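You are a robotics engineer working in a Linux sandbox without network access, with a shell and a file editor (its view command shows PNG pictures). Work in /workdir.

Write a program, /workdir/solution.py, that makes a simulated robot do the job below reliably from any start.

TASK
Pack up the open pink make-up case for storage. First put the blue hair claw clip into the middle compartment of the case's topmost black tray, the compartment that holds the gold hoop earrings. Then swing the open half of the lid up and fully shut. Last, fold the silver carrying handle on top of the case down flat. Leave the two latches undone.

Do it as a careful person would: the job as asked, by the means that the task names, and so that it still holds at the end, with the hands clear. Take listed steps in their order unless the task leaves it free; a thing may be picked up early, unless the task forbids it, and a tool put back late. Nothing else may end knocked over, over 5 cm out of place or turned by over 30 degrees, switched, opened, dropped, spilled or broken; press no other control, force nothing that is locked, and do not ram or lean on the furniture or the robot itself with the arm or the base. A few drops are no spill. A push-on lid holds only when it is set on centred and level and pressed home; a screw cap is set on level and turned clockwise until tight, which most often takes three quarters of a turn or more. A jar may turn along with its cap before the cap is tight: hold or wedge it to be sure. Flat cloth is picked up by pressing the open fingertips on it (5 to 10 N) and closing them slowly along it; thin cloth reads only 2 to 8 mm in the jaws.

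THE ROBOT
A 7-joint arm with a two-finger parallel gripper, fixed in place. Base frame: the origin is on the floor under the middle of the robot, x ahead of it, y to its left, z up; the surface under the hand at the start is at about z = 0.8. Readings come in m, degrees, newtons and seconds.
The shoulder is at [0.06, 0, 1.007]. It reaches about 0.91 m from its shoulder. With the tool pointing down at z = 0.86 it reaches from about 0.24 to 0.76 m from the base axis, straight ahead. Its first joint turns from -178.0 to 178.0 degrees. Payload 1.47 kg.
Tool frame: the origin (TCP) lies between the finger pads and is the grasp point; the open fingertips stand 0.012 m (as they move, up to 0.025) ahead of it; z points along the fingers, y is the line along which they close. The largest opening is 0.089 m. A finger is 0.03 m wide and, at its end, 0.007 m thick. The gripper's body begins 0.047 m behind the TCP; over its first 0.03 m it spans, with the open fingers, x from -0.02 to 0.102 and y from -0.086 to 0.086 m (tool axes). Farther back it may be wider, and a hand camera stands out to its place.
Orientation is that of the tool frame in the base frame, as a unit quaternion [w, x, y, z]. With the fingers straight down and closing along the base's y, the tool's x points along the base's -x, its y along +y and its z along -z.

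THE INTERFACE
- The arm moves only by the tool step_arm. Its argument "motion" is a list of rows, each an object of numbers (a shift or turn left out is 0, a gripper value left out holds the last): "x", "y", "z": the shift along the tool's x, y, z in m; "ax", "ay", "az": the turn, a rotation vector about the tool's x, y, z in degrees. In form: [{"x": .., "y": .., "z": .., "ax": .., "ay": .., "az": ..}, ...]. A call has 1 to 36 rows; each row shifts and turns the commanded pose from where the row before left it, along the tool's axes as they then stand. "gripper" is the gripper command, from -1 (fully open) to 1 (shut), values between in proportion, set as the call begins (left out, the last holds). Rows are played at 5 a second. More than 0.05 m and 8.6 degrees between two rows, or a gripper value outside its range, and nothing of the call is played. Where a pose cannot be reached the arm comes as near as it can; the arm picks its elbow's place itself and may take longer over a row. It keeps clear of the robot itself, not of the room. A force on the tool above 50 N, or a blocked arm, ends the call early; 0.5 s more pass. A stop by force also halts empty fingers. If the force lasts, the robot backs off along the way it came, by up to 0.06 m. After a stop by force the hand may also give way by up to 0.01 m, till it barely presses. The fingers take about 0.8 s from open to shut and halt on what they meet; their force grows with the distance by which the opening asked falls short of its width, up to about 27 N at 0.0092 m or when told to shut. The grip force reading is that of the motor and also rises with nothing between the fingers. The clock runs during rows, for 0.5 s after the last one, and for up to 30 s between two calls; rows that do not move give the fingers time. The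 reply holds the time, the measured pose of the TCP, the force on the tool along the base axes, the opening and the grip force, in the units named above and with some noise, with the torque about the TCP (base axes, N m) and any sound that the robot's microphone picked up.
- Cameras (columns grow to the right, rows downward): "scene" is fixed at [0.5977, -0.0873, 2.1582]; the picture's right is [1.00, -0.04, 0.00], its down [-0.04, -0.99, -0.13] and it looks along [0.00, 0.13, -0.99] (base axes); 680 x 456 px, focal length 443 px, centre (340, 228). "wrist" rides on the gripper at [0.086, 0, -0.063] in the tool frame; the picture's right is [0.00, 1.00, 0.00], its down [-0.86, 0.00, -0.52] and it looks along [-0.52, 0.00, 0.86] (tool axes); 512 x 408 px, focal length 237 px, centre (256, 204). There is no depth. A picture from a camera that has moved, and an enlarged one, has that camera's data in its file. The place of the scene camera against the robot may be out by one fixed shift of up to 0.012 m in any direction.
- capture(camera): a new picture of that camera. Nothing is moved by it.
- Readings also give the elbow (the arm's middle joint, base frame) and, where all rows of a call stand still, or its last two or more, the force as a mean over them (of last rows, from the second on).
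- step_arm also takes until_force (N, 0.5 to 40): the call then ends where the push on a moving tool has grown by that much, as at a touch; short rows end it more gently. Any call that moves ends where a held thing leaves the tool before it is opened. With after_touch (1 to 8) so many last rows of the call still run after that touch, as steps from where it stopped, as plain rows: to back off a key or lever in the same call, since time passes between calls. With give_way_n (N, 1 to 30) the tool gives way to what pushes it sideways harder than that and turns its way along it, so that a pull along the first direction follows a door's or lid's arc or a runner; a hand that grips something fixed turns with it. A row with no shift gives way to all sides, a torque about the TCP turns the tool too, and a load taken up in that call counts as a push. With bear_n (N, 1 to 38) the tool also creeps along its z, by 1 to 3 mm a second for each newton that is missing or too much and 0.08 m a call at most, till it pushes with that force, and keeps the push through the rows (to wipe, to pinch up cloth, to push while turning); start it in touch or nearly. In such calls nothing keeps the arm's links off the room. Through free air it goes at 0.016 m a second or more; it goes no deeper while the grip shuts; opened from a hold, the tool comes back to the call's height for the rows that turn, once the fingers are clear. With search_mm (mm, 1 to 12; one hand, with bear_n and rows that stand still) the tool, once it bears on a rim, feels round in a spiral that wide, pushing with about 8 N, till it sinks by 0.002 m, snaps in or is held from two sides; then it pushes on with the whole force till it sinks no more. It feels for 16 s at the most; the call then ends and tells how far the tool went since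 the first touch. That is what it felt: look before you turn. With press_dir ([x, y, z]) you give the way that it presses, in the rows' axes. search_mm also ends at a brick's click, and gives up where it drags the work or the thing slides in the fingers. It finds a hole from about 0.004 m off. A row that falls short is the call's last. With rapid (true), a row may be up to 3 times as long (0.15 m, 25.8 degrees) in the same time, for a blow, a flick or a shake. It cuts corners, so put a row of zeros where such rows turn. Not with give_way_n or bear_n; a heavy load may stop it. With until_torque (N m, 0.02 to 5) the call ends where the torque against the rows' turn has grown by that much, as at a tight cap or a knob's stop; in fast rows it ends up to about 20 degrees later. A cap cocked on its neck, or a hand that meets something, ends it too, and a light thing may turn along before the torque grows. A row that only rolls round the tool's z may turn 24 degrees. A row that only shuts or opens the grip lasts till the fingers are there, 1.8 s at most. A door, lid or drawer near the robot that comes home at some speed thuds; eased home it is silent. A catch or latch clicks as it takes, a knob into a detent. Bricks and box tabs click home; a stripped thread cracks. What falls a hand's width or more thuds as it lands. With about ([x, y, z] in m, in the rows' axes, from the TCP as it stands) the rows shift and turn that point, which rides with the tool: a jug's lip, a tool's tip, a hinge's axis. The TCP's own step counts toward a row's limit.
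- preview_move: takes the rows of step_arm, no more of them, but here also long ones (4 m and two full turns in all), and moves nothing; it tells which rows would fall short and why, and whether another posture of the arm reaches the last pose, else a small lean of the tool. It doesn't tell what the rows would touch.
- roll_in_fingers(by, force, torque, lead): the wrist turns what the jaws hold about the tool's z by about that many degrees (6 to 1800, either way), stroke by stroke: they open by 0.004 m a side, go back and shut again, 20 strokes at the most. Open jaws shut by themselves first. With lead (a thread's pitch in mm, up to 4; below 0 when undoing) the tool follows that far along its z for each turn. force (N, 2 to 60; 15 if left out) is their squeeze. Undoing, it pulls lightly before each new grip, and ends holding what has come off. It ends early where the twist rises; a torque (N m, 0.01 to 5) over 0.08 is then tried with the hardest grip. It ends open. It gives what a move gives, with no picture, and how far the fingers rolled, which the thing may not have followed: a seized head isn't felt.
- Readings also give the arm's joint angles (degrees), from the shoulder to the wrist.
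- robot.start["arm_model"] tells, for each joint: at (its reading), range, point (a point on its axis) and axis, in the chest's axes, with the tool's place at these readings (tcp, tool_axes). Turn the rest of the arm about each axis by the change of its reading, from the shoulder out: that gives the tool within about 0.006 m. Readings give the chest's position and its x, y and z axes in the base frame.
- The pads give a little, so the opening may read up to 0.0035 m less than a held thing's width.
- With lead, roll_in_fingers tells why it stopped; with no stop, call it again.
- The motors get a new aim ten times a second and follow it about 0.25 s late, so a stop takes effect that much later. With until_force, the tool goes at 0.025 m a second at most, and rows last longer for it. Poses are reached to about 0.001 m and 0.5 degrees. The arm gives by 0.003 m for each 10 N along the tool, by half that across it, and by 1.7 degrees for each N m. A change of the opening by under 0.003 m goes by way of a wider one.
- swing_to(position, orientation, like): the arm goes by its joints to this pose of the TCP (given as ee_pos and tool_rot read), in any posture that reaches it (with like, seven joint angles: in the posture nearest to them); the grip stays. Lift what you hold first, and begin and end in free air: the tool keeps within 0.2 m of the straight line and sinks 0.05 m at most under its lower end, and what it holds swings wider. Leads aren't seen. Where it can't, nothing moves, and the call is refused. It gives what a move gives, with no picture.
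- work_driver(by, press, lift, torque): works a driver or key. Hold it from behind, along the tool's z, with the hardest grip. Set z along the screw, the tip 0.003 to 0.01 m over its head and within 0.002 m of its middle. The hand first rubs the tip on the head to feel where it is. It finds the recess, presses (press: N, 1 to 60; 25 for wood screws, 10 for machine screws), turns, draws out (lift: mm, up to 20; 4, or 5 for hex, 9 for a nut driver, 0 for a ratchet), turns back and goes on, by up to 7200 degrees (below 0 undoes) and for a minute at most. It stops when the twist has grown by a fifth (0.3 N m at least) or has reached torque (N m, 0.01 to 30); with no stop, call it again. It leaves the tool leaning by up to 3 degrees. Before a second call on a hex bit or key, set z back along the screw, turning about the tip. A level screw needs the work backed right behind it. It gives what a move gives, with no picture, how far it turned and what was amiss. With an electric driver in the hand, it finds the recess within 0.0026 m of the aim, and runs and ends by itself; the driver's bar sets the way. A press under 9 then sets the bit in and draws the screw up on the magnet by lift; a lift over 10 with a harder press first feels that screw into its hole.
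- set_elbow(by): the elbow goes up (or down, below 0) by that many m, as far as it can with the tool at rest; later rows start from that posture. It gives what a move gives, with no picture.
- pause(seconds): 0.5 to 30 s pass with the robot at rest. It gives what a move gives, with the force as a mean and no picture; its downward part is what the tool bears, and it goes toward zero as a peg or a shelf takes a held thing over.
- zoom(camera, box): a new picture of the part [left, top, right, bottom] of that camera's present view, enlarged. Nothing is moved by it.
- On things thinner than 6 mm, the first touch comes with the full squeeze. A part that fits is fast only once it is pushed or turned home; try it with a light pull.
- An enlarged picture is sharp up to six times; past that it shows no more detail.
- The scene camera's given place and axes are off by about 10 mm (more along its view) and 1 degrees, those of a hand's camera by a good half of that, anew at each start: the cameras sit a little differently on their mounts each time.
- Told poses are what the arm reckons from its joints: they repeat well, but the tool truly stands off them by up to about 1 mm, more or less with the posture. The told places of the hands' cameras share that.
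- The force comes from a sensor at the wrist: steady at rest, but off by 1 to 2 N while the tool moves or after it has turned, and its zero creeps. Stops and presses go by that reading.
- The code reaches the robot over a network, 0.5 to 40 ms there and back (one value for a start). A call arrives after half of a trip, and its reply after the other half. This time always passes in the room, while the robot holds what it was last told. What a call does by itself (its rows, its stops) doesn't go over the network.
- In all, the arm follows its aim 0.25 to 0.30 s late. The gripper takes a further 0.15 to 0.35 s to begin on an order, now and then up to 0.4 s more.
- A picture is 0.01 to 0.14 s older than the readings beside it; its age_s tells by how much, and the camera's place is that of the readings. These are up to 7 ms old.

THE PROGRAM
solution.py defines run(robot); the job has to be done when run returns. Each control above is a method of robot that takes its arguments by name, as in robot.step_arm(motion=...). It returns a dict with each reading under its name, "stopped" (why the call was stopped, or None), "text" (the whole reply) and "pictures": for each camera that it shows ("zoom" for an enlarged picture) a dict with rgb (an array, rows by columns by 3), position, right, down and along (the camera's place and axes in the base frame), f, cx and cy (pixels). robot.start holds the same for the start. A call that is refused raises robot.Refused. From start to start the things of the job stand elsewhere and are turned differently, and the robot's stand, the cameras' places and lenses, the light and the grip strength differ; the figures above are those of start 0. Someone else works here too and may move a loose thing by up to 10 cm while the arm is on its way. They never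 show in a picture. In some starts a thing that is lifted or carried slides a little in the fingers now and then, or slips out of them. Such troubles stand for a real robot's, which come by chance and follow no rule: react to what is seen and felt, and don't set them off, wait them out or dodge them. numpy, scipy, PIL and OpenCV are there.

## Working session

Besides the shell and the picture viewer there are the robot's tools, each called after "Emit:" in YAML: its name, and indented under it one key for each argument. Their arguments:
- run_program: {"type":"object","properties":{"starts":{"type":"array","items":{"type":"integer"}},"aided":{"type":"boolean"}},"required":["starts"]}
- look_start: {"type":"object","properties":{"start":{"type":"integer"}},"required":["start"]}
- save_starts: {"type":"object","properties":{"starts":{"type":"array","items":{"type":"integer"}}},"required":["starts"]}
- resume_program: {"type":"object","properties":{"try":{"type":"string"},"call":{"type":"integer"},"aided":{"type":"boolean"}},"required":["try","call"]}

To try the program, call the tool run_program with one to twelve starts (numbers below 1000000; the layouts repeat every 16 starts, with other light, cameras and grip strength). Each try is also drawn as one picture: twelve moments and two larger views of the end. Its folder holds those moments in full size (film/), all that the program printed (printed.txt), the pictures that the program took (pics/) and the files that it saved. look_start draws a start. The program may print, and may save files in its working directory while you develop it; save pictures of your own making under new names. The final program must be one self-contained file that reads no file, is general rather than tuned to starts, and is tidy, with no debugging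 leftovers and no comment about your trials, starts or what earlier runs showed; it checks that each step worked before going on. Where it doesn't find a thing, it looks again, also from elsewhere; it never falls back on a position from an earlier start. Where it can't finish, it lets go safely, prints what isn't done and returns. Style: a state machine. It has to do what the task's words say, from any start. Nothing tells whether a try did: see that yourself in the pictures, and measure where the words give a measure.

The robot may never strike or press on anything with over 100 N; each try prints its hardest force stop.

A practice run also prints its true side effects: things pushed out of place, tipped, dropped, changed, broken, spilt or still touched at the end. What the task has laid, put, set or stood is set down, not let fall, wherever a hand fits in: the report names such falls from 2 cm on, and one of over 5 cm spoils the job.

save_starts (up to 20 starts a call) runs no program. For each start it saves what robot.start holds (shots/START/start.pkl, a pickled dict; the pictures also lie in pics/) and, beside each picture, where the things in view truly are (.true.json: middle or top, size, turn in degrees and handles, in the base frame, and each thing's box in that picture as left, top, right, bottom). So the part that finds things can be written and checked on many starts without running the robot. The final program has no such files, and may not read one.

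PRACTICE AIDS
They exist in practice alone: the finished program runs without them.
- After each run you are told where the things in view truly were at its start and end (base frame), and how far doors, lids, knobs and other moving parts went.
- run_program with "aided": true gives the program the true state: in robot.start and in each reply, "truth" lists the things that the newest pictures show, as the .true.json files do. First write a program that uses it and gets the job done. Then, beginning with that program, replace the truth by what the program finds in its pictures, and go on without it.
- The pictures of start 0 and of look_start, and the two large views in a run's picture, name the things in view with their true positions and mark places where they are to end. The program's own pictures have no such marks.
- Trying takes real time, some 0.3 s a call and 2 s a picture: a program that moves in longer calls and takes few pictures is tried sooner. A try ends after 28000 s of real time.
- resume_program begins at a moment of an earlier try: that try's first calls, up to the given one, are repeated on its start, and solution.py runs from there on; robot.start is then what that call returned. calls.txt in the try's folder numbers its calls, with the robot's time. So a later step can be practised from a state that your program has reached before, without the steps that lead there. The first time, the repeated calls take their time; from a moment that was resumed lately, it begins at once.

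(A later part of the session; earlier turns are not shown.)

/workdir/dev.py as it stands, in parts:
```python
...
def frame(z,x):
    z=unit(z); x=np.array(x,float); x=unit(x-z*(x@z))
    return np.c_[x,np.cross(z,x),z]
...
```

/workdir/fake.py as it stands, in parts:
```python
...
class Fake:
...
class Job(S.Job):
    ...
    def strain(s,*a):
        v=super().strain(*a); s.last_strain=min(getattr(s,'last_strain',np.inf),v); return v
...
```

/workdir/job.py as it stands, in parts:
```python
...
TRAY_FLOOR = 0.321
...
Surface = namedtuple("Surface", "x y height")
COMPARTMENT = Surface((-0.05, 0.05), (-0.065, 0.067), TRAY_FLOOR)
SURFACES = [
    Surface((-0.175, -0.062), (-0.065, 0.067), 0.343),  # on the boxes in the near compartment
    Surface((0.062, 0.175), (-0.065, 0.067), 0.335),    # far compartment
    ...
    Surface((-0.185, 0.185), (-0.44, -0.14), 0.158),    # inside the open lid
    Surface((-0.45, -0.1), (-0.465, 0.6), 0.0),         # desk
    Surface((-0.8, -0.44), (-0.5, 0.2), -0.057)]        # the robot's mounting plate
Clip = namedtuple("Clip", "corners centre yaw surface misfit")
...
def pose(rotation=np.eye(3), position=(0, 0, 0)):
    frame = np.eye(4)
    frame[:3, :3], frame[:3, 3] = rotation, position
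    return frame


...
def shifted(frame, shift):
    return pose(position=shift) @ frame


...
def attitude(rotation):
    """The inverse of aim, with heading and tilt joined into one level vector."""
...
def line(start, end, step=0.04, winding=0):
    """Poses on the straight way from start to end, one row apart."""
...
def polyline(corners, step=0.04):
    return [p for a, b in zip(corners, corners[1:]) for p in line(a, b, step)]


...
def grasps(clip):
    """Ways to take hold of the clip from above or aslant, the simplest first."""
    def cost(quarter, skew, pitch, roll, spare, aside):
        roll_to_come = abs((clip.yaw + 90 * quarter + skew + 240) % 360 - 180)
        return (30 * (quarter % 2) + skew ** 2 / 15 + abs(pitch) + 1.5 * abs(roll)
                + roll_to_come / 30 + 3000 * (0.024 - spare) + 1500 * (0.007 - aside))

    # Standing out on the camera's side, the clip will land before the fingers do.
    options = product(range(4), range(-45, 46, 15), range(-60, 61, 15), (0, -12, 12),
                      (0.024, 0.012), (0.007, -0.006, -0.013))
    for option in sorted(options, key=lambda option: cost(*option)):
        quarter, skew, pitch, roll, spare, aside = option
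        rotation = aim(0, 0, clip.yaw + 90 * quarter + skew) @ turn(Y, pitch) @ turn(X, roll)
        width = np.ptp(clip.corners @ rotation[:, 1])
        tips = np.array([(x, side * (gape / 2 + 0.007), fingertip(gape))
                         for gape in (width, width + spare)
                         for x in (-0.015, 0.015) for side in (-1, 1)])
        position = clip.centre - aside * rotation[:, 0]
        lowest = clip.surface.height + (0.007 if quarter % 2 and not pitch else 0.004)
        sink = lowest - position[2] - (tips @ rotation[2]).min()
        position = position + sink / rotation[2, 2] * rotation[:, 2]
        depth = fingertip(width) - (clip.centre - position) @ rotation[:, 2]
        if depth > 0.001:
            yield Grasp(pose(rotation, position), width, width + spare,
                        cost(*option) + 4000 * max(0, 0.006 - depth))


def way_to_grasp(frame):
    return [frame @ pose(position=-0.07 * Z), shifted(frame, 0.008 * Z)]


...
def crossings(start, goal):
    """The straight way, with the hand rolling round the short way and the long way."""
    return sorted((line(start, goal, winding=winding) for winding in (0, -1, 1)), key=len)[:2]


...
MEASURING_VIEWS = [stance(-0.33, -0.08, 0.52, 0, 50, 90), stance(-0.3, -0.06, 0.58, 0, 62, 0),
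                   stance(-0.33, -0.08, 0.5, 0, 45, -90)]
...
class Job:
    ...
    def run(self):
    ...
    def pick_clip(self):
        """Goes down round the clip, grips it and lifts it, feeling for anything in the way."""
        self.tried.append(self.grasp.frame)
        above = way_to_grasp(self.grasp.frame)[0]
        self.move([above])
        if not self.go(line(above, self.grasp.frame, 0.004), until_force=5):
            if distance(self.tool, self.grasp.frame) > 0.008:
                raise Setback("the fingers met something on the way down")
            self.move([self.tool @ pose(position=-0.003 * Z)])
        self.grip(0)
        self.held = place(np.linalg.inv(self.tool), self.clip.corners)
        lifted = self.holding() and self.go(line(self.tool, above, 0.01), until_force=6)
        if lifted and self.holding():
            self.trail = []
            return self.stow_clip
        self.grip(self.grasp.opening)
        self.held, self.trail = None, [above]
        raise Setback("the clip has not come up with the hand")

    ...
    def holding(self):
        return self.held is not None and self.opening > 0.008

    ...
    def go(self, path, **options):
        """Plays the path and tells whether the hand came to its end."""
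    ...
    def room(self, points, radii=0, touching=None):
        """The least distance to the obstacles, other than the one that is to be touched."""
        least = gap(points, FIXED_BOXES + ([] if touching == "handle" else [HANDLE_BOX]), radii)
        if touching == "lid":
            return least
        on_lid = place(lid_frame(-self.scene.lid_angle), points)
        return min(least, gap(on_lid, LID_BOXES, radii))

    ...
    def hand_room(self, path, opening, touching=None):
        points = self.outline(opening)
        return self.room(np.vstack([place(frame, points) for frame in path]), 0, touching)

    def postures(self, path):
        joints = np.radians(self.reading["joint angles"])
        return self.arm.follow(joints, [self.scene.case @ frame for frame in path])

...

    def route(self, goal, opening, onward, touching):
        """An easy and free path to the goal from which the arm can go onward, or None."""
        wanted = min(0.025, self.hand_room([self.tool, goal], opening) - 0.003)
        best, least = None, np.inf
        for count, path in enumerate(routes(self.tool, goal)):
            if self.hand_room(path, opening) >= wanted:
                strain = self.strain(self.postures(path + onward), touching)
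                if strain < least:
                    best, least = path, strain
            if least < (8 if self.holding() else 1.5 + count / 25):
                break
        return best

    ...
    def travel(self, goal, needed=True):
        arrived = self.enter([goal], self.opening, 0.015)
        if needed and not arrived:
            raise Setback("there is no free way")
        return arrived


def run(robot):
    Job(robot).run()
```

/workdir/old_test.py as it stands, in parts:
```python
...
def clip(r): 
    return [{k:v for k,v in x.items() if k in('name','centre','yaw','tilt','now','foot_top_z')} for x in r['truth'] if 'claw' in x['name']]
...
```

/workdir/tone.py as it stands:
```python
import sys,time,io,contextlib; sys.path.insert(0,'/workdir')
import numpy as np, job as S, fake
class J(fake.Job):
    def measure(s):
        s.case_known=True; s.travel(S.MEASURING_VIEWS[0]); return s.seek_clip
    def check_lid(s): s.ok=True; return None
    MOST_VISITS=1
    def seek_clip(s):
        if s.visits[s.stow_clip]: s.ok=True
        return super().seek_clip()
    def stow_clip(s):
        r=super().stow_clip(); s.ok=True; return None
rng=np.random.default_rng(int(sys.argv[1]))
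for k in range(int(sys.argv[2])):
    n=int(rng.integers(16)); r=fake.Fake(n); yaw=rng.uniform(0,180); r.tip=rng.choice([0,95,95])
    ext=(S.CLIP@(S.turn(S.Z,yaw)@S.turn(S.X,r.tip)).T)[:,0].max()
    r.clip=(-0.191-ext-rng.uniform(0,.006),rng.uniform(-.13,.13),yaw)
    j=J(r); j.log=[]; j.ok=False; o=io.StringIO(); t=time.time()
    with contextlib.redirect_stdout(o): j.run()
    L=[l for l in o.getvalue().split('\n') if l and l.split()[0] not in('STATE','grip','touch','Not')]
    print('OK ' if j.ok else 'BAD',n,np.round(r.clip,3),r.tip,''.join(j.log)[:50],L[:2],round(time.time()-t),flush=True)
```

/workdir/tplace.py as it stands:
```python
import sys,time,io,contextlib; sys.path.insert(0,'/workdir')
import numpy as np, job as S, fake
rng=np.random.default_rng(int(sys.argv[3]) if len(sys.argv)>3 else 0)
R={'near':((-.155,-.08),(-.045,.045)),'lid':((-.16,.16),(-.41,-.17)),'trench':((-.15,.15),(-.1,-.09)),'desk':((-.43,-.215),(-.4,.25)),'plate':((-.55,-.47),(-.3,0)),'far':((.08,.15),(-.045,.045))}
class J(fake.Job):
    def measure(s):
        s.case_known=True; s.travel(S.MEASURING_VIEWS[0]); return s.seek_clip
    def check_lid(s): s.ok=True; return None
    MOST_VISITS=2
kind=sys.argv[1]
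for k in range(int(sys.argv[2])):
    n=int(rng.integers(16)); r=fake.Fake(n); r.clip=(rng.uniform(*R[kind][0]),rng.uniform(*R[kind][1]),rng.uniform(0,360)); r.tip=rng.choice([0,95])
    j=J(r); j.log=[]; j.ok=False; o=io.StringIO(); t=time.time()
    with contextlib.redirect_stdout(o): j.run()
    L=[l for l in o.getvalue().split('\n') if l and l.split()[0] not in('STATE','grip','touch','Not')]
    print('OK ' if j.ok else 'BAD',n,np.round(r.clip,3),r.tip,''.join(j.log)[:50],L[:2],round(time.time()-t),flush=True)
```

```bash
cd /workdir && cp job.py job_v016.py && python3 - <<'E'
s=open('job.py').read()
def rep(a,b):
    global s
    assert s.count(a)==1,(s.count(a),a)
    s=s.replace(a,b)
rep('''COMPARTMENT = Surface((-0.05, 0.05), (-0.065, 0.067), TRAY_FLOOR)
''','''COMPARTMENT = Surface((-0.05, 0.05), (-0.065, 0.067), TRAY_FLOOR)
DESK = Surface((-0.45, -0.1), (-0.465, 0.6), 0.0)
''')
rep('''    Surface((-0.45, -0.1), (-0.465, 0.6), 0.0),         # desk
''','''    DESK,
''')
rep('''        lifted = self.holding() and self.go(line(self.tool, above, 0.01), until_force=6)
        if lifted and self.holding():
''','''        if self.holding() and self.go(self.way_up(above), until_force=6) and self.holding():
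''')
rep('''    def route(self, goal, opening, onward, touching):''','''    def way_up(self, above):
        """The lift after a grasp, leading away from the desk's edge as far as there is room."""
        raised = self.tool @ pose(position=-0.01 * Z)
        inward = -0.33 - above[0, 3]
        if self.clip.surface is DESK and inward > 0:
            for share in (1, 0.6):
                path = polyline([self.tool, raised, shifted(above, share * inward * X)], 0.01)
                free = self.hand_room(path[-1:], self.opening) > 0.02
                if free and self.strain(self.postures(path)) < np.inf:
                    return path
        return line(self.tool, above, 0.01)

    def route(self, goal, opening, onward, touching):''')
open('job.py','w').write(s)
E
python3 fake.py 2 8 12 5 13 11 | cut -c1-200
cat > /tmp/t2.py <<'E'
import sys; sys.path.insert(0,'/workdir')
import numpy as np, job as S, fake
class J(fake.Job):
    def measure(s):
        s.case_known=True; s.travel(S.MEASURING_VIEWS[0]); return s.seek_clip
    def reach_clip(s):
        print(s.clip.corners.min(0),s.clip.corners.max(0))
        k=0
        for g in S.grasps(s.clip):
            way=S.way_to_grasp(g.frame)
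            r=min(s.hand_room(way[1:],gape) for gape in (g.opening,g.width)); r=min(r,s.hand_room(S.polyline(way,.01),g.opening))
            if r>0.0:
                arr=[s.postures(p[::3]+way) for p in S.crossings(s.tool,way[0])]
                print(round(g.cost),S.attitude(g.frame[:3,:3]).round(),round(r,4),[None if a is None else (np.degrees(a[-1]).round().tolist(),s.strain(a[-2:])) for a in arr]); k+=1
                if k>14: break
        return None
    def park(s): pass
r=fake.Fake(1); r.clip=(-0.227,-0.02,97.463); r.tip=95
j=J(r); j.log=[]; j.run(); print(np.degrees(j.arm.low).round(),np.degrees(j.arm.high).round())
E
python3 /tmp/t2.py
```

```text
2 [ -0.43   0.16 -79.  ]  0.4 0.2 0.7 0.2 0.9 0.8 0.2 0.4 3.1 0.5 0.1 0.2 0.1 0.1 ['The case is packed.'] T 141 cpu 6.6 J4 45.0 157.0 max [ 77.  95. 103. 157.  66. 138. 150.]
8 [  -0.44   -0.03 -129.  ]  0.5 0.3 0.5 0.2 1.2 1.2 5.5 22.9 11.4 0.8 0.2 0.9 0.1 0.1 ['The case is packed.'] T 158 cpu 25.4 J4 31.0 164.0 max [ 95.  73. 164. 164. 102. 131. 162.]
12 [-0.44 -0.02  6.  ]  0.5 0.2 0.9 0.2 2.2 3.8 0.4 0.4 3.2 0.5 0.1 0.2 0.1 0.1 ['The case is packed.'] T 144 cpu 7.5 J4 45.0 171.0 max [ 94.  95. 117. 171.  66. 142. 153.]
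5 [ -0.37  -0.15 149.  ]  0.4 0.2 0.4 0.2 2.4 0.9 0.2 0.5 2.8 0.7 0.1 0.2 0.1 0.1 ['The case is packed.'] T 140 cpu 8.4 J4 53.0 172.0 max [100.  92. 102. 172.  62. 139. 151.]
13 [-0.35 -0.21 37.  ]  0.2 0.1 0.4 0.1 1.6 1.4 0.1 0.3 2.6 0.7 0.1 0.2 0.1 0.1 ['The case is packed.'] T 141 cpu 6.6 J4 43.0 168.0 max [ 81.  87. 101. 168.  59. 134. 161.]
11 [ -0.35   0.19 115.  ]  0.3 0.2 0.6 0.2 0.7 0.9 0.1 0.8 1.9 1.6 0.2 0.1 0.1 0.3 ['The case is packed.'] T 139 cpu 6.4 J4 51.0 160.0 max [ 72.  81.  97. 160.  65. 134. 152.]
[-0.23  -0.038  0.   ] [-0.193  0.003  0.026]
96 [  15.    2. -173.] 0.0029 [None, ([76.0, -9.0, -57.0, 151.0, -30.0, 22.0, -142.0], np.float64(1.2519691936564674))]
111 [ 15.  -2. 172.] 0.0029 [([66.0, -6.0, -44.0, 149.0, -29.0, 24.0, -125.0], np.float64(0.686876477675367)), None]
126 [59.  8.  7.] 0.0054 [None, None]
132 [  15.    2. -173.] 0.0029 [None, ([76.0, -9.0, -57.0, 151.0, -30.0, 22.0, -142.0], np.float64(1.2519691936564674))]
141 [59. -8. -8.] 0.0052 [None, None]
147 [ 15.  -2. 172.] 0.0029 [([66.0, -6.0, -44.0, 149.0, -29.0, 24.0, -125.0], np.float64(0.686876477675367)), None]
162 [59.  8.  7.] 0.0054 [None, None]
177 [59. -8. -8.] 0.0052 [None, None]
Not done: clip stowed, lid shut, handle folded
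[-172. -113. -172.    0. -172.  -92. -172.] [172. 115. 172. 172. 172. 175. 172.]
```

```bash
cd /workdir && sed -i 's/range(-45, 46, 15), range(-60, 61, 15), (0, -12, 12),/range(-45, 46, 15), range(-60, 61, 10), (0, -12, 12),/' job.py && python3 /tmp/t2.py | cut -c1-150 | head -8 && (timeout 560 python3 tone.py 1 30 > /tmp/a.txt & (timeout 560 python3 fake.py > /tmp/b.txt;  timeout 200 python3 tplace.py near 10 > /tmp/c.txt) & wait); grep -c OK /tmp/a.txt; grep BAD /tmp/a.txt | cut -c1-150; cut -c1-150 /tmp/b.txt; cut -c1-100 /tmp/c.txt
```

```text
[-0.23  -0.038  0.   ] [-0.193  0.003  0.026]
90 [  20.    3. -173.] 0.0066 [None, ([71.0, -8.0, -53.0, 153.0, -40.0, 15.0, -134.0], np.float64(1.0494524767008573))]
105 [ 20.  -3. 172.] 0.0065 [([59.0, -6.0, -38.0, 151.0, -40.0, 20.0, -115.0], np.float64(0.5753096293402827)), None]
113 [50.  6.  7.] 0.0019 [None, None]
126 [  20.    3. -173.] 0.0066 [None, ([71.0, -8.0, -53.0, 153.0, -40.0, 15.0, -134.0], np.float64(1.0494524767008573))]
126 [59.  8.  7.] 0.0054 [None, None]
127 [50. -7. -8.] 0.0018 [None, None]
140 [  18.    8. -158.] 0.0003 [([-20.0, -8.0, 45.0, 155.0, 24.0, 11.0, 160.0], np.float64(2.21157633597432)), ([85.0, -14.0, -71.0, 154.0, -42.0, 14.
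30
0 [ -0.26   0.04 -31.  ]  0.3 0.1 0.4 0.1 0.5 1.2 0.3 0.3 3.9 0.3 0.1 0.5 1.6 0.1 ['The case is packed.'] T 152 cpu 12.3 J4 52.0 161.0 max [100. 101. 
1 [ -0.31  -0.24 128.  ]  0.3 0.2 0.4 0.1 0.8 0.8 0.1 0.6 2.8 0.7 0.1 0.2 0.1 0.1 ['The case is packed.'] T 134 cpu 4.5 J4 72.0 170.0 max [ 78.  96. 1
2 [ -0.43   0.16 -79.  ]  0.4 0.2 0.7 0.2 0.9 0.8 0.2 0.4 3.1 0.5 0.1 0.2 0.1 0.1 ['The case is packed.'] T 141 cpu 6.4 J4 45.0 157.0 max [ 77.  95. 1
3 [ -0.3    0.23 140.  ]  0.3 0.1 0.4 0.1 0.2 1.0 0.1 0.4 3.1 0.6 0.1 0.2 0.1 0.1 ['The case is packed.'] T 136 cpu 4.9 J4 64.0 159.0 max [ 72.  93. 1
4 [ -0.3    0.11 -84.  ]  0.8 0.4 0.4 0.2 0.5 0.3 0.1 0.3 1.5 0.3 0.1 0.2 0.1 0.1 ['The case is packed.'] T 135 cpu 1.6 J4 58.0 151.0 max [ 62.  78. 1
5 [ -0.37  -0.15 149.  ]  0.4 0.2 0.4 0.2 2.4 0.9 0.2 0.5 2.8 0.7 0.1 0.2 0.1 0.1 ['The case is packed.'] T 140 cpu 8.1 J4 53.0 172.0 max [100.  92. 1
6 [ -0.33   0.08 -42.  ]  0.3 0.2 0.2 0.1 0.2 0.7 0.1 0.3 2.2 0.3 0.1 0.2 0.1 0.1 ['The case is packed.'] T 135 cpu 3.3 J4 59.0 152.0 max [ 78.  89. 1
7 [  -0.34   -0.12 -122.  ]  0.6 0.4 0.3 0.2 1.1 0.3 0.1 0.3 1.4 0.3 0.1 0.2 0.1 0.1 ['The case is packed.'] T 135 cpu 1.7 J4 59.0 160.0 max [ 62.  78
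8 [  -0.44   -0.03 -129.  ]  0.5 0.3 0.5 0.2 1.7 1.2 5.5 22.9 11.4 0.8 0.2 0.9 0.1 0.1 ['The case is packed.'] T 158 cpu 24.7 J4 31.0 168.0 max [ 95. 
9 [  -0.26   -0.07 -163.  ]  0.4 0.3 0.6 0.2 2.0 1.7 0.1 1.1 2.9 1.4 0.1 0.1 0.1 0.2 ['The case is packed.'] T 150 cpu 6.9 J4 68.0 166.0 max [100.  89
10 [ -0.33   0.17 -13.  ]  0.4 0.2 0.3 0.1 0.1 0.7 0.2 0.2 2.8 0.2 0.1 0.5 3.1 3.8 ['The case is packed.'] T 143 cpu 10.3 J4 27.0 146.0 max [ 69.  95.
11 [ -0.35   0.19 115.  ]  0.3 0.2 0.6 0.2 0.7 0.9 0.1 0.8 1.9 1.6 0.2 0.1 0.1 0.3 ['The case is packed.'] T 139 cpu 5.8 J4 51.0 160.0 max [ 72.  81. 
12 [-0.44 -0.02  6.  ]  0.5 0.2 0.9 0.2 2.2 3.8 0.4 0.4 3.2 0.5 0.1 0.2 0.1 0.1 ['The case is packed.'] T 144 cpu 7.0 J4 45.0 171.0 max [ 94.  95. 117
13 [-0.35 -0.21 37.  ]  0.2 0.1 0.4 0.1 1.6 1.4 0.1 0.3 2.6 0.7 0.1 0.2 0.1 0.1 ['The case is packed.'] T 141 cpu 5.8 J4 43.0 168.0 max [ 81.  87. 101
14 [ -0.31  -0.11 -15.  ]  0.4 0.3 0.6 0.2 1.9 1.0 0.1 1.1 2.9 1.4 0.1 0.1 0.1 0.2 ['The case is packed.'] T 139 cpu 6.3 J4 67.0 169.0 max [100.  89. 
15 [ -0.35   0.06 114.  ]  0.4 0.2 0.4 0.2 0.5 0.8 0.1 0.5 2.7 0.7 0.1 0.2 0.1 0.1 ['The case is packed.'] T 138 cpu 5.7 J4 53.0 158.0 max [100.  91. 
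BAD 13 [-0.135 -0.041  5.95 ] 95  0.2 0.1 0.0 0.0 ['reach_clip: there is no room to take hold of the
OK  2 [ -0.087   0.01  262.619] 95  0.4 0.1 0.4 0.7 0.2 0.1 [] 4
BAD 10 [-0.085  0.028  0.986] 95  0.4 0.1 0.0 0.1 ['reach_clip: there is no room to take hold of the
BAD 6 [-0.152  0.021 63.236] 95  0.3 0.1 0.0 0.1 ['reach_clip: there is no room to take hold of the 
OK  1 [ -0.114  -0.018 152.167] 95  0.3 0.1 0.3 0.3 0.1 0.1 [] 4
BAD 6 [ -0.146   0.015 232.988] 0  0.3 0.1 0.0 0.1 ['reach_clip: there is no room to take hold of th
BAD 4 [ -0.126   0.045 353.101] 95  0.8 0.3 0.1 0.1 ['reach_clip: there is no room to take hold of t
BAD 6 [ -0.106   0.017 140.012] 95  0.3 0.1 0.0 0.1 ['reach_clip: there is no room to take hold of t
OK  14 [ -0.101   0.002 111.687] 0  0.4 0.2 0.4 0.4 0.1 0.2 [] 4
BAD 6 [ -0.088   0.039 128.806] 0  0.3 0.1 0.0 0.1 ['reach_clip: there is no room to take hold of th
```

```bash
cd /workdir && cp job.py solution.py && md5sum solution.py && awk 'length>100' solution.py
```

```text
4171bc544a4dae3549b2fc79e8db0f6a  solution.py
```

Emit:
run_program:
  starts: [50,56,60,66,72,76,48,53,57,58]

```text
start 50: the program ran to its end; ended at 159 s after 74 calls; force stops 0; side effects: none; picture: runs/017_start50/film.png
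truly, at the start (base frame, m): hair claw clip middle [0.435, 0.097, 0.816], turned -124.0 degrees; lift-out tray jewellery compartment top [0.631, -0.32, 1.121], turned -45.0 degrees; make-up case plain lid middle [0.404, -0.547, 0.992], turned to 92.0 degrees (shut 0.0, open 92.0); make-up case handle middle [0.646, -0.305, 1.324], turned to 0.0 degrees (shut 0.0, open 88.0); make-up case left latch middle [0.557, -0.195, 1.288], turned to 120.0 degrees (shut 0.0, open 120.0); nail gem box middle [0.571, -0.211, 1.132], turned -44.0 degrees; blotting sheet box middle [0.523, -0.26, 1.132], turned -46.0 degrees; eyeshadow palette lid middle [0.54, -0.317, 1.052], turned to -0.0 degrees (shut 0.0, open 120.0); eyeshadow palette middle [0.54, -0.317, 1.043], turned -44.0 degrees; hair claw jaw middle [0.445, 0.09, 0.814], turned to -0.0 degrees (shut 0.0, open 50.0); hoop earring middle [0.65, -0.295, 1.123], turned -135.0 degrees; lift-out tray middle [0.631, -0.32, 1.144], turned -45.0 degrees
truly, at the end (base frame, m): make-up case plain lid middle [0.561, -0.39, 1.139], turned to -0.0 degrees (shut 0.0, open 92.0); make-up case handle middle [0.686, -0.265, 1.27], turned to 88.0 degrees (shut 0.0, open 88.0); make-up case left latch middle [0.557, -0.195, 1.288], turned to 120.0 degrees (shut 0.0, open 120.0); nail gem box middle [0.571, -0.211, 1.132], turned -44.0 degrees; lift-out tray middle [0.631, -0.32, 1.144], turned -45.0 degrees; earring card middle [0.651, -0.3, 1.121], turned -31.0 degrees; make-up case handle lid middle [0.7, -0.25, 1.14], turned to -0.0 degrees (shut 0.0, open 92.0)
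truly, parts that move: make-up case plain lid turns from 0 (shut) to 92 (open) degrees: 92 at the start, -0 to 92 on the way, -0 at the end; make-up case handle turns from 0 (shut) to 88 (open) degrees: 0 at the start, 0 to 88 on the way, 88 at the end; make-up case left latch turns from 0 (shut) to 120 (open) degrees: 120 at the start, 120 to 120 on the way, 120 at the end; eyeshadow palette lid turns from 0 (shut) to 120 (open) degrees: -0 at the start, -0 to -0 on the way, -0 at the end; hair claw jaw turns from 0 (shut) to 50 (open) degrees: -0 at the start, -0 to -0 on the way, -0 at the end; make-up case handle lid turns from 0 (shut) to 92 (open) degrees: -0 at the start, -0 to -0 on the way, -0 at the end; make-up case upper plain-side tray slides from 0 (shut) to 115 (open) mm: 0 at the start, 0 to 0 on the way, 0 at the end; make-up case upper handle-side tray slides from 0 (shut) to 115 (open) mm: 0 at the start, 0 to 0 on the way, 0 at the end
The case is packed.

start 56: the program ran to its end; ended at 165 s after 75 calls; force stops 0; side effects: none; picture: runs/017_start56/film.png
truly, at the start (base frame, m): hair claw clip middle [0.266, -0.064, 0.816], turned -174.0 degrees; lift-out tray jewellery compartment top [0.595, -0.355, 1.121], turned -45.0 degrees; make-up case plain lid middle [0.368, -0.582, 0.992], turned to 92.0 degrees (shut 0.0, open 92.0); make-up case handle middle [0.61, -0.34, 1.324], turned to 0.0 degrees (shut 0.0, open 88.0); make-up case left latch middle [0.522, -0.231, 1.288], turned to 120.0 degrees (shut 0.0, open 120.0); nail gem box middle [0.535, -0.247, 1.132], turned -44.0 degrees; blotting sheet box middle [0.487, -0.295, 1.132], turned -46.0 degrees; eyeshadow palette lid middle [0.505, -0.352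, 1.052], turned to -0.0 degrees (shut 0.0, open 120.0); eyeshadow palette middle [0.505, -0.352, 1.043], turned -44.0 degrees; hair claw jaw middle [0.267, -0.076, 0.814], turned to -0.0 degrees (shut 0.0, open 50.0); hoop earring middle [0.614, -0.33, 1.123], turned -135.0 degrees; lift-out tray middle [0.595, -0.355, 1.144], turned -45.0 degrees; make-up case handle lid middle [0.665, -0.285, 1.14], turned to -0.0 degrees (shut 0.0, open 92.0); earring card middle [0.615, -0.335, 1.121], turned -31.0 degrees; mascara middle [0.485, -0.372, 0.984], turned 131.0 degrees; hoop earring middle [0.573, -0.385, 1.123], turned -35.0 degrees
truly, at the end (base frame, m): make-up case plain lid middle [0.525, -0.425, 1.139], turned to -0.0 degrees (shut 0.0, open 92.0); make-up case handle middle [0.65, -0.3, 1.27], turned to 88.0 degrees (shut 0.0, open 88.0); make-up case left latch middle [0.522, -0.231, 1.288], turned to 120.0 degrees (shut 0.0, open 120.0); lift-out tray middle [0.595, -0.355, 1.144], turned -45.0 degrees; make-up case handle lid middle [0.665, -0.285, 1.14], turned to -0.0 degrees (shut 0.0, open 92.0)
truly, parts that move: make-up case plain lid turns from 0 (shut) to 92 (open) degrees: 92 at the start, -0 to 92 on the way, -0 at the end; make-up case handle turns from 0 (shut) to 88 (open) degrees: 0 at the start, 0 to 88 on the way, 88 at the end; make-up case left latch turns from 0 (shut) to 120 (open) degrees: 120 at the start, 120 to 120 on the way, 120 at the end; eyeshadow palette lid turns from 0 (shut) to 120 (open) degrees: -0 at the start, -0 to -0 on the way, -0 at the end; hair claw jaw turns from 0 (shut) to 50 (open) degrees: -0 at the start, -0 to -0 on the way, -0 at the end; make-up case handle lid turns from 0 (shut) to 92 (open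) degrees: -0 at the start, -0 to -0 on the way, -0 at the end; make-up case upper plain-side tray slides from 0 (shut) to 115 (open) mm: 0 at the start, 0 to 0 on the way, 0 at the end; make-up case upper handle-side tray slides from 0 (shut) to 115 (open) mm: 0 at the start, 0 to 0 on the way, 0 at the end
The case is packed.

start 60: the program ran to its end; ended at 172 s after 75 calls; force stops 0; side effects: none; picture: runs/017_start60/film.png
truly, at the start (base frame, m): hair claw clip middle [0.305, -0.029, 0.816], turned -39.0 degrees; lift-out tray jewellery compartment top [0.631, -0.32, 1.121], turned -45.0 degrees; make-up case plain lid middle [0.404, -0.547, 0.992], turned to 92.0 degrees (shut 0.0, open 92.0); make-up case handle middle [0.646, -0.305, 1.324], turned to 0.0 degrees (shut 0.0, open 88.0); make-up case left latch middle [0.557, -0.195, 1.288], turned to 120.0 degrees (shut 0.0, open 120.0); nail gem box middle [0.571, -0.211, 1.132], turned -44.0 degrees; blotting sheet box middle [0.523, -0.26, 1.132], turned -46.0 degrees; eyeshadow palette lid middle [0.54, -0.317, 1.052], turned to -0.0 degrees (shut 0.0, open 120.0); hair claw jaw middle [0.314, -0.019, 0.814], turned to -0.0 degrees (shut 0.0, open 50.0); eyeshadow palette middle [0.54, -0.317, 1.043], turned -44.0 degrees; hoop earring middle [0.65, -0.295, 1.123], turned -135.0 degrees; lift-out tray middle [0.631, -0.32, 1.144], turned -45.0 degrees; mascara middle [0.52, -0.336, 0.984], turned 131.0 degrees; earring card middle [0.651, -0.3, 1.121], turned -31.0 degrees
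truly, at the end (base frame, m): make-up case plain lid middle [0.561, -0.39, 1.139], turned to -0.0 degrees (shut 0.0, open 92.0); make-up case handle middle [0.686, -0.265, 1.27], turned to 88.0 degrees (shut 0.0, open 88.0); make-up case left latch middle [0.557, -0.195, 1.288], turned to 120.0 degrees (shut 0.0, open 120.0); lift-out tray middle [0.631, -0.32, 1.144], turned -45.0 degrees; make-up case handle lid middle [0.7, -0.25, 1.14], turned to -0.0 degrees (shut 0.0, open 92.0)
truly, parts that move: make-up case plain lid turns from 0 (shut) to 92 (open) degrees: 92 at the start, -0 to 92 on the way, -0 at the end; make-up case handle turns from 0 (shut) to 88 (open) degrees: 0 at the start, 0 to 88 on the way, 88 at the end; make-up case left latch turns from 0 (shut) to 120 (open) degrees: 120 at the start, 120 to 120 on the way, 120 at the end; eyeshadow palette lid turns from 0 (shut) to 120 (open) degrees: -0 at the start, -0 to -0 on the way, -0 at the end; hair claw jaw turns from 0 (shut) to 50 (open) degrees: -0 at the start, -0 to -0 on the way, -0 at the end; make-up case handle lid turns from 0 (shut) to 92 (open) degrees: -0 at the start, -0 to -0 on the way, -0 at the end; make-up case upper plain-side tray slides from 0 (shut) to 115 (open) mm: 0 at the start, 0 to 0 on the way, 0 at the end; make-up case upper handle-side tray slides from 0 (shut) to 115 (open) mm: 0 at the start, 0 to 0 on the way, 0 at the end
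The case is packed.

start 66: the program ran to its end; ended at 232 s after 257 calls; force stops 0; side effects: claw blue on the floor; picture: runs/017_start66/film.png
truly, at the start (base frame, m): hair claw clip middle [0.435, 0.097, 0.816], turned -124.0 degrees; lift-out tray jewellery compartment top [0.631, -0.32, 1.121], turned -45.0 degrees; make-up case plain lid middle [0.404, -0.547, 0.992], turned to 92.0 degrees (shut 0.0, open 92.0); make-up case handle middle [0.646, -0.305, 1.324], turned to 0.0 degrees (shut 0.0, open 88.0); make-up case left latch middle [0.557, -0.195, 1.288], turned to 120.0 degrees (shut 0.0, open 120.0); blotting sheet box middle [0.523, -0.26, 1.132], turned -46.0 degrees; eyeshadow palette lid middle [0.54, -0.317, 1.052], turned to -0.0 degrees (shut 0.0, open 120.0); eyeshadow palette middle [0.54, -0.317, 1.043], turned -44.0 degrees; hair claw jaw middle [0.445, 0.09, 0.814], turned to -0.0 degrees (shut 0.0, open 50.0); hoop earring middle [0.65, -0.295, 1.123], turned -135.0 degrees; lift-out tray middle [0.631, -0.32, 1.144], turned -45.0 degrees
truly, at the end (base frame, m): hair claw clip middle [-0.4, -0.386, 0.005], turned 148.0 degrees; lift-out tray jewellery compartment top [0.631, -0.32, 1.121], turned -45.0 degrees; make-up case plain lid middle [0.404, -0.547, 0.992], turned to 92.0 degrees (shut 0.0, open 92.0); make-up case handle middle [0.646, -0.305, 1.324], turned to 0.0 degrees (shut 0.0, open 88.0); make-up case left latch middle [0.557, -0.195, 1.288], turned to 120.0 degrees (shut 0.0, open 120.0); blotting sheet box middle [0.523, -0.26, 1.132], turned -46.0 degrees; nail gem box middle [0.571, -0.211, 1.132], turned -44.0 degrees; eyeshadow palette lid middle [0.54, -0.317, 1.052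], turned to -0.0 degrees (shut 0.0, open 120.0); lift-out tray middle [0.631, -0.32, 1.144], turned -45.0 degrees; eyeshadow palette middle [0.54, -0.317, 1.043], turned -44.0 degrees; hoop earring middle [0.608, -0.349, 1.123], turned -35.0 degrees; hoop earring middle [0.65, -0.295, 1.123], turned -135.0 degrees; earring card middle [0.651, -0.3, 1.121], turned -31.0 degrees; make-up case handle lid middle [0.7, -0.25, 1.14], turned to -0.0 degrees (shut 0.0, open 92.0)
truly, parts that move: make-up case plain lid turns from 0 (shut) to 92 (open) degrees: 92 at the start, 92 to 92 on the way, 92 at the end; make-up case handle turns from 0 (shut) to 88 (open) degrees: 0 at the start, 0 to 0 on the way, 0 at the end; make-up case left latch turns from 0 (shut) to 120 (open) degrees: 120 at the start, 120 to 120 on the way, 120 at the end; eyeshadow palette lid turns from 0 (shut) to 120 (open) degrees: -0 at the start, -0 to -0 on the way, -0 at the end; hair claw jaw turns from 0 (shut) to 50 (open) degrees: -0 at the start, -0 to -0 on the way, -0 at the end; make-up case handle lid turns from 0 (shut) to 92 (open) degrees: -0 at the start, -0 to -0 on the way, -0 at the end; make-up case upper plain-side tray slides from 0 (shut) to 115 (open) mm: 0 at the start, 0 to 0 on the way, 0 at the end; make-up case upper handle-side tray slides from 0 (shut) to 115 (open) mm: 0 at the start, 0 to 0 on the way, 0 at the end
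stow_clip: stopped in row 15: the held thing left the tool; the commanded pose is now the measured one
seek_clip: the clip is not in view
seek_clip: the clip is not in view
seek_clip: the clip is not in view
seek_clip: the clip is not in view
seek_clip: the clip is not in view
seek_clip: the clip is not in view
seek_clip: the clip is not in view
seek_clip: the clip is not in view
seek_clip: the clip is not in view
seek_clip: the clip is not in view
seek_clip: the clip is not in view
Not done: clip stowed, lid shut, handle folded

start 72: the program ran to its end; ended at 180 s after 93 calls; force stops 0; side effects: none; picture: runs/017_start72/film.png
truly, at the start (base frame, m): hair claw clip middle [0.266, -0.064, 0.816], turned -174.0 degrees; lift-out tray jewellery compartment top [0.595, -0.355, 1.121], turned -45.0 degrees; make-up case plain lid middle [0.368, -0.582, 0.992], turned to 92.0 degrees (shut 0.0, open 92.0); make-up case handle middle [0.61, -0.34, 1.324], turned to 0.0 degrees (shut 0.0, open 88.0); make-up case left latch middle [0.522, -0.231, 1.288], turned to 120.0 degrees (shut 0.0, open 120.0); blotting sheet box middle [0.487, -0.295, 1.132], turned -46.0 degrees; eyeshadow palette lid middle [0.505, -0.352, 1.052], turned to -0.0 degrees (shut 0.0, open 120.0); eyeshadow palette middle [0.505, -0.352, 1.043], turned -44.0 degrees; hair claw jaw middle [0.267, -0.076, 0.814], turned to -0.0 degrees (shut 0.0, open 50.0); lift-out tray middle [0.595, -0.355, 1.144], turned -45.0 degrees; make-up case handle lid middle [0.665, -0.285, 1.14], turned to -0.0 degrees (shut 0.0, open 92.0); earring card middle [0.615, -0.335, 1.121], turned -31.0 degrees; hoop earring middle [0.573, -0.385, 1.123], turned -35.0 degrees
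truly, at the end (base frame, m): lift-out tray jewellery compartment top [0.595, -0.355, 1.121], turned -45.0 degrees; make-up case plain lid middle [0.525, -0.425, 1.139], turned to -0.0 degrees (shut 0.0, open 92.0); make-up case handle middle [0.65, -0.3, 1.27], turned to 88.0 degrees (shut 0.0, open 88.0); make-up case left latch middle [0.522, -0.231, 1.288], turned to 120.0 degrees (shut 0.0, open 120.0); lift-out tray middle [0.595, -0.355, 1.144], turned -45.0 degrees; make-up case handle lid middle [0.665, -0.285, 1.14], turned to -0.0 degrees (shut 0.0, open 92.0)
truly, parts that move: make-up case plain lid turns from 0 (shut) to 92 (open) degrees: 92 at the start, -0 to 92 on the way, -0 at the end; make-up case handle turns from 0 (shut) to 88 (open) degrees: 0 at the start, 0 to 88 on the way, 88 at the end; make-up case left latch turns from 0 (shut) to 120 (open) degrees: 120 at the start, 120 to 120 on the way, 120 at the end; eyeshadow palette lid turns from 0 (shut) to 120 (open) degrees: -0 at the start, -0 to -0 on the way, -0 at the end; hair claw jaw turns from 0 (shut) to 50 (open) degrees: -0 at the start, -0 to -0 on the way, -0 at the end; make-up case handle lid turns from 0 (shut) to 92 (open) degrees: -0 at the start, -0 to -0 on the way, -0 at the end; make-up case upper plain-side tray slides from 0 (shut) to 115 (open) mm: 0 at the start, 0 to 0 on the way, 0 at the end; make-up case upper handle-side tray slides from 0 (shut) to 115 (open) mm: 0 at the start, 0 to 0 on the way, 0 at the end
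pick_clip: the clip has not come up with the hand
The case is packed.

start 76: the program ran to its end; ended at 172 s after 75 calls; force stops 0; side effects: none; picture: runs/017_start76/film.png
truly, at the start (base frame, m): hair claw clip middle [0.305, -0.029, 0.816], turned -39.0 degrees; lift-out tray jewellery compartment top [0.631, -0.32, 1.121], turned -45.0 degrees; make-up case plain lid middle [0.404, -0.547, 0.992], turned to 92.0 degrees (shut 0.0, open 92.0); make-up case handle middle [0.646, -0.305, 1.324], turned to 0.0 degrees (shut 0.0, open 88.0); make-up case left latch middle [0.557, -0.195, 1.288], turned to 120.0 degrees (shut 0.0, open 120.0); nail gem box middle [0.571, -0.211, 1.132], turned -44.0 degrees; blotting sheet box middle [0.523, -0.26, 1.132], turned -46.0 degrees; eyeshadow palette lid middle [0.54, -0.317, 1.052], turned to -0.0 degrees (shut 0.0, open 120.0); hair claw jaw middle [0.314, -0.019, 0.814], turned to -0.0 degrees (shut 0.0, open 50.0); eyeshadow palette middle [0.54, -0.317, 1.043], turned -44.0 degrees; hoop earring middle [0.65, -0.295, 1.123], turned -135.0 degrees; lift-out tray middle [0.631, -0.32, 1.144], turned -45.0 degrees; mascara middle [0.52, -0.336, 0.984], turned 131.0 degrees; earring card middle [0.651, -0.3, 1.121], turned -31.0 degrees
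truly, at the end (base frame, m): make-up case plain lid middle [0.561, -0.39, 1.139], turned to -0.0 degrees (shut 0.0, open 92.0); make-up case handle middle [0.686, -0.265, 1.27], turned to 88.0 degrees (shut 0.0, open 88.0); make-up case left latch middle [0.557, -0.195, 1.288], turned to 120.0 degrees (shut 0.0, open 120.0); lift-out tray middle [0.631, -0.32, 1.144], turned -45.0 degrees; make-up case handle lid middle [0.7, -0.25, 1.14], turned to 0.0 degrees (shut 0.0, open 92.0)
truly, parts that move: make-up case plain lid turns from 0 (shut) to 92 (open) degrees: 92 at the start, -0 to 92 on the way, -0 at the end; make-up case handle turns from 0 (shut) to 88 (open) degrees: 0 at the start, 0 to 88 on the way, 88 at the end; make-up case left latch turns from 0 (shut) to 120 (open) degrees: 120 at the start, 120 to 120 on the way, 120 at the end; eyeshadow palette lid turns from 0 (shut) to 120 (open) degrees: -0 at the start, -0 to -0 on the way, -0 at the end; hair claw jaw turns from 0 (shut) to 50 (open) degrees: -0 at the start, -0 to -0 on the way, -0 at the end; make-up case handle lid turns from 0 (shut) to 92 (open) degrees: -0 at the start, -0 to -0 on the way, 0 at the end; make-up case upper plain-side tray slides from 0 (shut) to 115 (open) mm: 0 at the start, 0 to 0 on the way, 0 at the end; make-up case upper handle-side tray slides from 0 (shut) to 115 (open) mm: 0 at the start, 0 to 0 on the way, 0 at the end
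The case is packed.

start 48: the program ran to its end; ended at 209 s after 97 calls; force stops 0; side effects: none; picture: runs/017_start48/film.png
truly, at the start (base frame, m): hair claw clip middle [0.459, 0.215, 0.816], turned -31.0 degrees; lift-out tray jewellery compartment top [0.722, 0.17, 1.121], turned 0.0 degrees; make-up case plain lid middle [0.722, -0.151, 0.992], turned to 92.0 degrees (shut 0.0, open 92.0); make-up case handle middle [0.722, 0.191, 1.324], turned to 0.0 degrees (shut 0.0, open 88.0); blotting sheet box middle [0.603, 0.136, 1.132], turned -1.0 degrees; make-up case left latch middle [0.582, 0.206, 1.288], turned to 120.0 degrees (shut 0.0, open 120.0); nail gem box middle [0.603, 0.204, 1.132], turned 1.0 degrees; eyeshadow palette lid middle [0.656, 0.108, 1.052], turned to -0.0 degrees (shut 0.0, open 120.0); eyeshadow palette middle [0.656, 0.108, 1.043], turned 1.0 degrees; hoop earring middle [0.727, 0.133, 1.123], turned 10.0 degrees; lift-out tray middle [0.722, 0.17, 1.144], turned 0.0 degrees; hoop earring middle [0.718, 0.201, 1.123], turned -90.0 degrees; earring card middle [0.722, 0.198, 1.121], turned 14.0 degrees; make-up case upper plain-side tray middle [0.722, 0.107, 1.045], slid to 0.0 (shut 0.0, open 0.115); make-up case handle lid middle [0.722, 0.268, 1.14], turned to -0.0 degrees (shut 0.0, open 92.0); make-up case upper handle-side tray middle [0.722, 0.232, 1.045], slid to 0.0 (shut 0.0, open 0.115)
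truly, at the end (base frame, m): make-up case plain lid middle [0.722, 0.071, 1.139], turned to -0.0 degrees (shut 0.0, open 92.0); make-up case handle middle [0.722, 0.247, 1.27], turned to 88.0 degrees (shut 0.0, open 88.0); make-up case left latch middle [0.582, 0.206, 1.288], turned to 120.0 degrees (shut 0.0, open 120.0); lift-out tray middle [0.722, 0.17, 1.144], turned 0.0 degrees; make-up case handle lid middle [0.722, 0.268, 1.14], turned to -0.0 degrees (shut 0.0, open 92.0)
truly, parts that move: make-up case plain lid turns from 0 (shut) to 92 (open) degrees: 92 at the start, -0 to 92 on the way, -0 at the end; make-up case handle turns from 0 (shut) to 88 (open) degrees: 0 at the start, 0 to 88 on the way, 88 at the end; make-up case left latch turns from 0 (shut) to 120 (open) degrees: 120 at the start, 120 to 120 on the way, 120 at the end; eyeshadow palette lid turns from 0 (shut) to 120 (open) degrees: -0 at the start, -0 to -0 on the way, -0 at the end; make-up case upper plain-side tray slides from 0 (shut) to 115 (open) mm: 0 at the start, 0 to 0 on the way, 0 at the end; make-up case handle lid turns from 0 (shut) to 92 (open) degrees: -0 at the start, -0 to -0 on the way, -0 at the end; make-up case upper handle-side tray slides from 0 (shut) to 115 (open) mm: 0 at the start, 0 to 0 on the way, 0 at the end; hair claw jaw turns from 0 (shut) to 50 (open) degrees: -0 at the start, -0 to 0.5 on the way, -0 at the end
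stow_clip: stopped in row 9: the held thing left the tool; the commanded pose is now the measured one
The case is packed.

start 53: the program ran to its end; ended at 149 s after 74 calls; force stops 0; side effects: none; picture: runs/017_start53/film.png
truly, at the start (base frame, m): hair claw clip middle [0.3, 0.024, 0.816], turned 149.0 degrees; lift-out tray jewellery compartment top [0.672, 0.17, 1.121], turned 0.0 degrees; make-up case plain lid middle [0.672, -0.151, 0.992], turned to 92.0 degrees (shut 0.0, open 92.0); make-up case handle middle [0.672, 0.191, 1.324], turned to 0.0 degrees (shut 0.0, open 88.0); blotting sheet box middle [0.553, 0.136, 1.132], turned -1.0 degrees; make-up case left latch middle [0.532, 0.206, 1.288], turned to 120.0 degrees (shut 0.0, open 120.0); nail gem box middle [0.553, 0.204, 1.132], turned 1.0 degrees; eyeshadow palette lid middle [0.606, 0.108, 1.052], turned to -0.0 degrees (shut 0.0, open 120.0); eyeshadow palette middle [0.606, 0.108, 1.043], turned 1.0 degrees; hoop earring middle [0.677, 0.133, 1.123], turned 10.0 degrees; lift-out tray middle [0.672, 0.17, 1.144], turned 0.0 degrees; hoop earring middle [0.668, 0.201, 1.123], turned -90.0 degrees; earring card middle [0.672, 0.198, 1.121], turned 14.0 degrees; make-up case upper plain-side tray middle [0.672, 0.107, 1.045], slid to 0.0 (shut 0.0, open 0.115); make-up case handle lid middle [0.672, 0.268, 1.14], turned to -0.0 degrees (shut 0.0, open 92.0); make-up case lower plain-side tray middle [0.672, 0.107, 0.981], slid to 0.0 (shut 0.0, open 0.115)
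truly, at the end (base frame, m): make-up case plain lid middle [0.672, 0.071, 1.139], turned to -0.0 degrees (shut 0.0, open 92.0); make-up case handle middle [0.672, 0.247, 1.27], turned to 88.0 degrees (shut 0.0, open 88.0); make-up case left latch middle [0.532, 0.206, 1.288], turned to 120.0 degrees (shut 0.0, open 120.0); lift-out tray middle [0.672, 0.17, 1.144], turned 0.0 degrees; make-up case handle lid middle [0.672, 0.268, 1.14], turned to -0.0 degrees (shut 0.0, open 92.0)
truly, parts that move: make-up case plain lid turns from 0 (shut) to 92 (open) degrees: 92 at the start, -0 to 92 on the way, -0 at the end; make-up case handle turns from 0 (shut) to 88 (open) degrees: 0 at the start, 0 to 88 on the way, 88 at the end; make-up case left latch turns from 0 (shut) to 120 (open) degrees: 120 at the start, 120 to 120 on the way, 120 at the end; eyeshadow palette lid turns from 0 (shut) to 120 (open) degrees: -0 at the start, -0 to -0 on the way, -0 at the end; make-up case upper plain-side tray slides from 0 (shut) to 115 (open) mm: 0 at the start, 0 to 0 on the way, 0 at the end; make-up case handle lid turns from 0 (shut) to 92 (open) degrees: -0 at the start, -0 to -0 on the way, -0 at the end; make-up case lower plain-side tray slides from 0 (shut) to 115 (open) mm: 0 at the start, 0 to 0 on the way, 0 at the end; make-up case upper handle-side tray slides from 0 (shut) to 115 (open) mm: 0 at the start, 0 to 0 on the way, 0 at the end
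The case is packed.

start 57: the program ran to its end; ended at 168 s after 75 calls; force stops 0; side effects: none; picture: runs/017_start57/film.png
truly, at the start (base frame, m): hair claw clip middle [0.367, 0.099, 0.816], turned -163.0 degrees; lift-out tray jewellery compartment top [0.622, 0.17, 1.121], turned 0.0 degrees; make-up case plain lid middle [0.622, -0.151, 0.992], turned to 92.0 degrees (shut 0.0, open 92.0); make-up case handle middle [0.622, 0.191, 1.324], turned to 0.0 degrees (shut 0.0, open 88.0); blotting sheet box middle [0.503, 0.136, 1.132], turned -1.0 degrees; make-up case left latch middle [0.482, 0.206, 1.288], turned to 120.0 degrees (shut 0.0, open 120.0); nail gem box middle [0.503, 0.204, 1.132], turned 1.0 degrees; eyeshadow palette lid middle [0.556, 0.108, 1.052], turned to -0.0 degrees (shut 0.0, open 120.0); eyeshadow palette middle [0.556, 0.108, 1.043], turned 1.0 degrees; hoop earring middle [0.627, 0.133, 1.123], turned 10.0 degrees; lift-out tray middle [0.622, 0.17, 1.144], turned 0.0 degrees; hoop earring middle [0.618, 0.201, 1.123], turned -90.0 degrees; earring card middle [0.622, 0.198, 1.121], turned 14.0 degrees; make-up case upper plain-side tray middle [0.622, 0.107, 1.045], slid to 0.0 (shut 0.0, open 0.115); make-up case handle lid middle [0.622, 0.268, 1.14], turned to -0.0 degrees (shut 0.0, open 92.0); blusher compact lid middle [0.688, 0.108, 1.052], turned to -0.0 degrees (shut 0.0, open 120.0)
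truly, at the end (base frame, m): make-up case plain lid middle [0.622, 0.071, 1.139], turned to -0.0 degrees (shut 0.0, open 92.0); make-up case handle middle [0.622, 0.247, 1.27], turned to 88.0 degrees (shut 0.0, open 88.0); make-up case left latch middle [0.482, 0.206, 1.288], turned to 120.0 degrees (shut 0.0, open 120.0); lift-out tray middle [0.622, 0.17, 1.144], turned 0.0 degrees; make-up case handle lid middle [0.622, 0.268, 1.14], turned to -0.0 degrees (shut 0.0, open 92.0)
truly, parts that move: make-up case plain lid turns from 0 (shut) to 92 (open) degrees: 92 at the start, -0 to 92 on the way, -0 at the end; make-up case handle turns from 0 (shut) to 88 (open) degrees: 0 at the start, 0 to 88 on the way, 88 at the end; make-up case left latch turns from 0 (shut) to 120 (open) degrees: 120 at the start, 120 to 120 on the way, 120 at the end; eyeshadow palette lid turns from 0 (shut) to 120 (open) degrees: -0 at the start, -0 to -0 on the way, -0 at the end; make-up case upper plain-side tray slides from 0 (shut) to 115 (open) mm: 0 at the start, 0 to 0 on the way, 0 at the end; make-up case handle lid turns from 0 (shut) to 92 (open) degrees: -0 at the start, -0 to -0 on the way, -0 at the end; blusher compact lid turns from 0 (shut) to 120 (open) degrees: -0 at the start, -0 to -0 on the way, -0 at the end; make-up case upper handle-side tray slides from 0 (shut) to 115 (open) mm: 0 at the start, 0 to 0 on the way, 0 at the end
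The case is packed.

start 58: the program ran to its end; ended at 146 s after 75 calls; force stops 0; side effects: none; picture: runs/017_start58/film.png
truly, at the start (base frame, m): hair claw clip middle [0.487, -0.072, 0.816], turned -58.0 degrees; lift-out tray jewellery compartment top [0.595, -0.426, 1.121], turned -45.0 degrees; make-up case plain lid middle [0.368, -0.653, 0.992], turned to 92.0 degrees (shut 0.0, open 92.0); make-up case handle middle [0.61, -0.411, 1.324], turned to 0.0 degrees (shut 0.0, open 88.0); make-up case left latch middle [0.522, -0.301, 1.288], turned to 120.0 degrees (shut 0.0, open 120.0)
truly, at the end (base frame, m): make-up case plain lid middle [0.525, -0.496, 1.139], turned to -0.0 degrees (shut 0.0, open 92.0); make-up case handle middle [0.65, -0.371, 1.27], turned to 88.0 degrees (shut 0.0, open 88.0); make-up case left latch middle [0.522, -0.301, 1.288], turned to 120.0 degrees (shut 0.0, open 120.0); nail gem box middle [0.535, -0.317, 1.132], turned -44.0 degrees; lift-out tray middle [0.595, -0.426, 1.144], turned -45.0 degrees; make-up case handle lid middle [0.665, -0.356, 1.14], turned to 0.0 degrees (shut 0.0, open 92.0)
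truly, parts that move: make-up case plain lid turns from 0 (shut) to 92 (open) degrees: 92 at the start, -0 to 92 on the way, -0 at the end; make-up case handle turns from 0 (shut) to 88 (open) degrees: 0 at the start, 0 to 88 on the way, 88 at the end; make-up case left latch turns from 0 (shut) to 120 (open) degrees: 120 at the start, 120 to 120 on the way, 120 at the end; eyeshadow palette lid turns from 0 (shut) to 120 (open) degrees: -0 at the start, -0 to -0 on the way, -0 at the end; make-up case handle lid turns from 0 (shut) to 92 (open) degrees: -0 at the start, -0 to -0 on the way, 0 at the end; make-up case upper plain-side tray slides from 0 (shut) to 115 (open) mm: 0 at the start, 0 to 0 on the way, 0 at the end; make-up case upper handle-side tray slides from 0 (shut) to 115 (open) mm: 0 at the start, 0 to 0 on the way, 0 at the end; make-up case lower plain-side tray slides from 0 (shut) to 115 (open) mm: 0 at the start, 0 to 0 on the way, 0 at the end
The case is packed.
```

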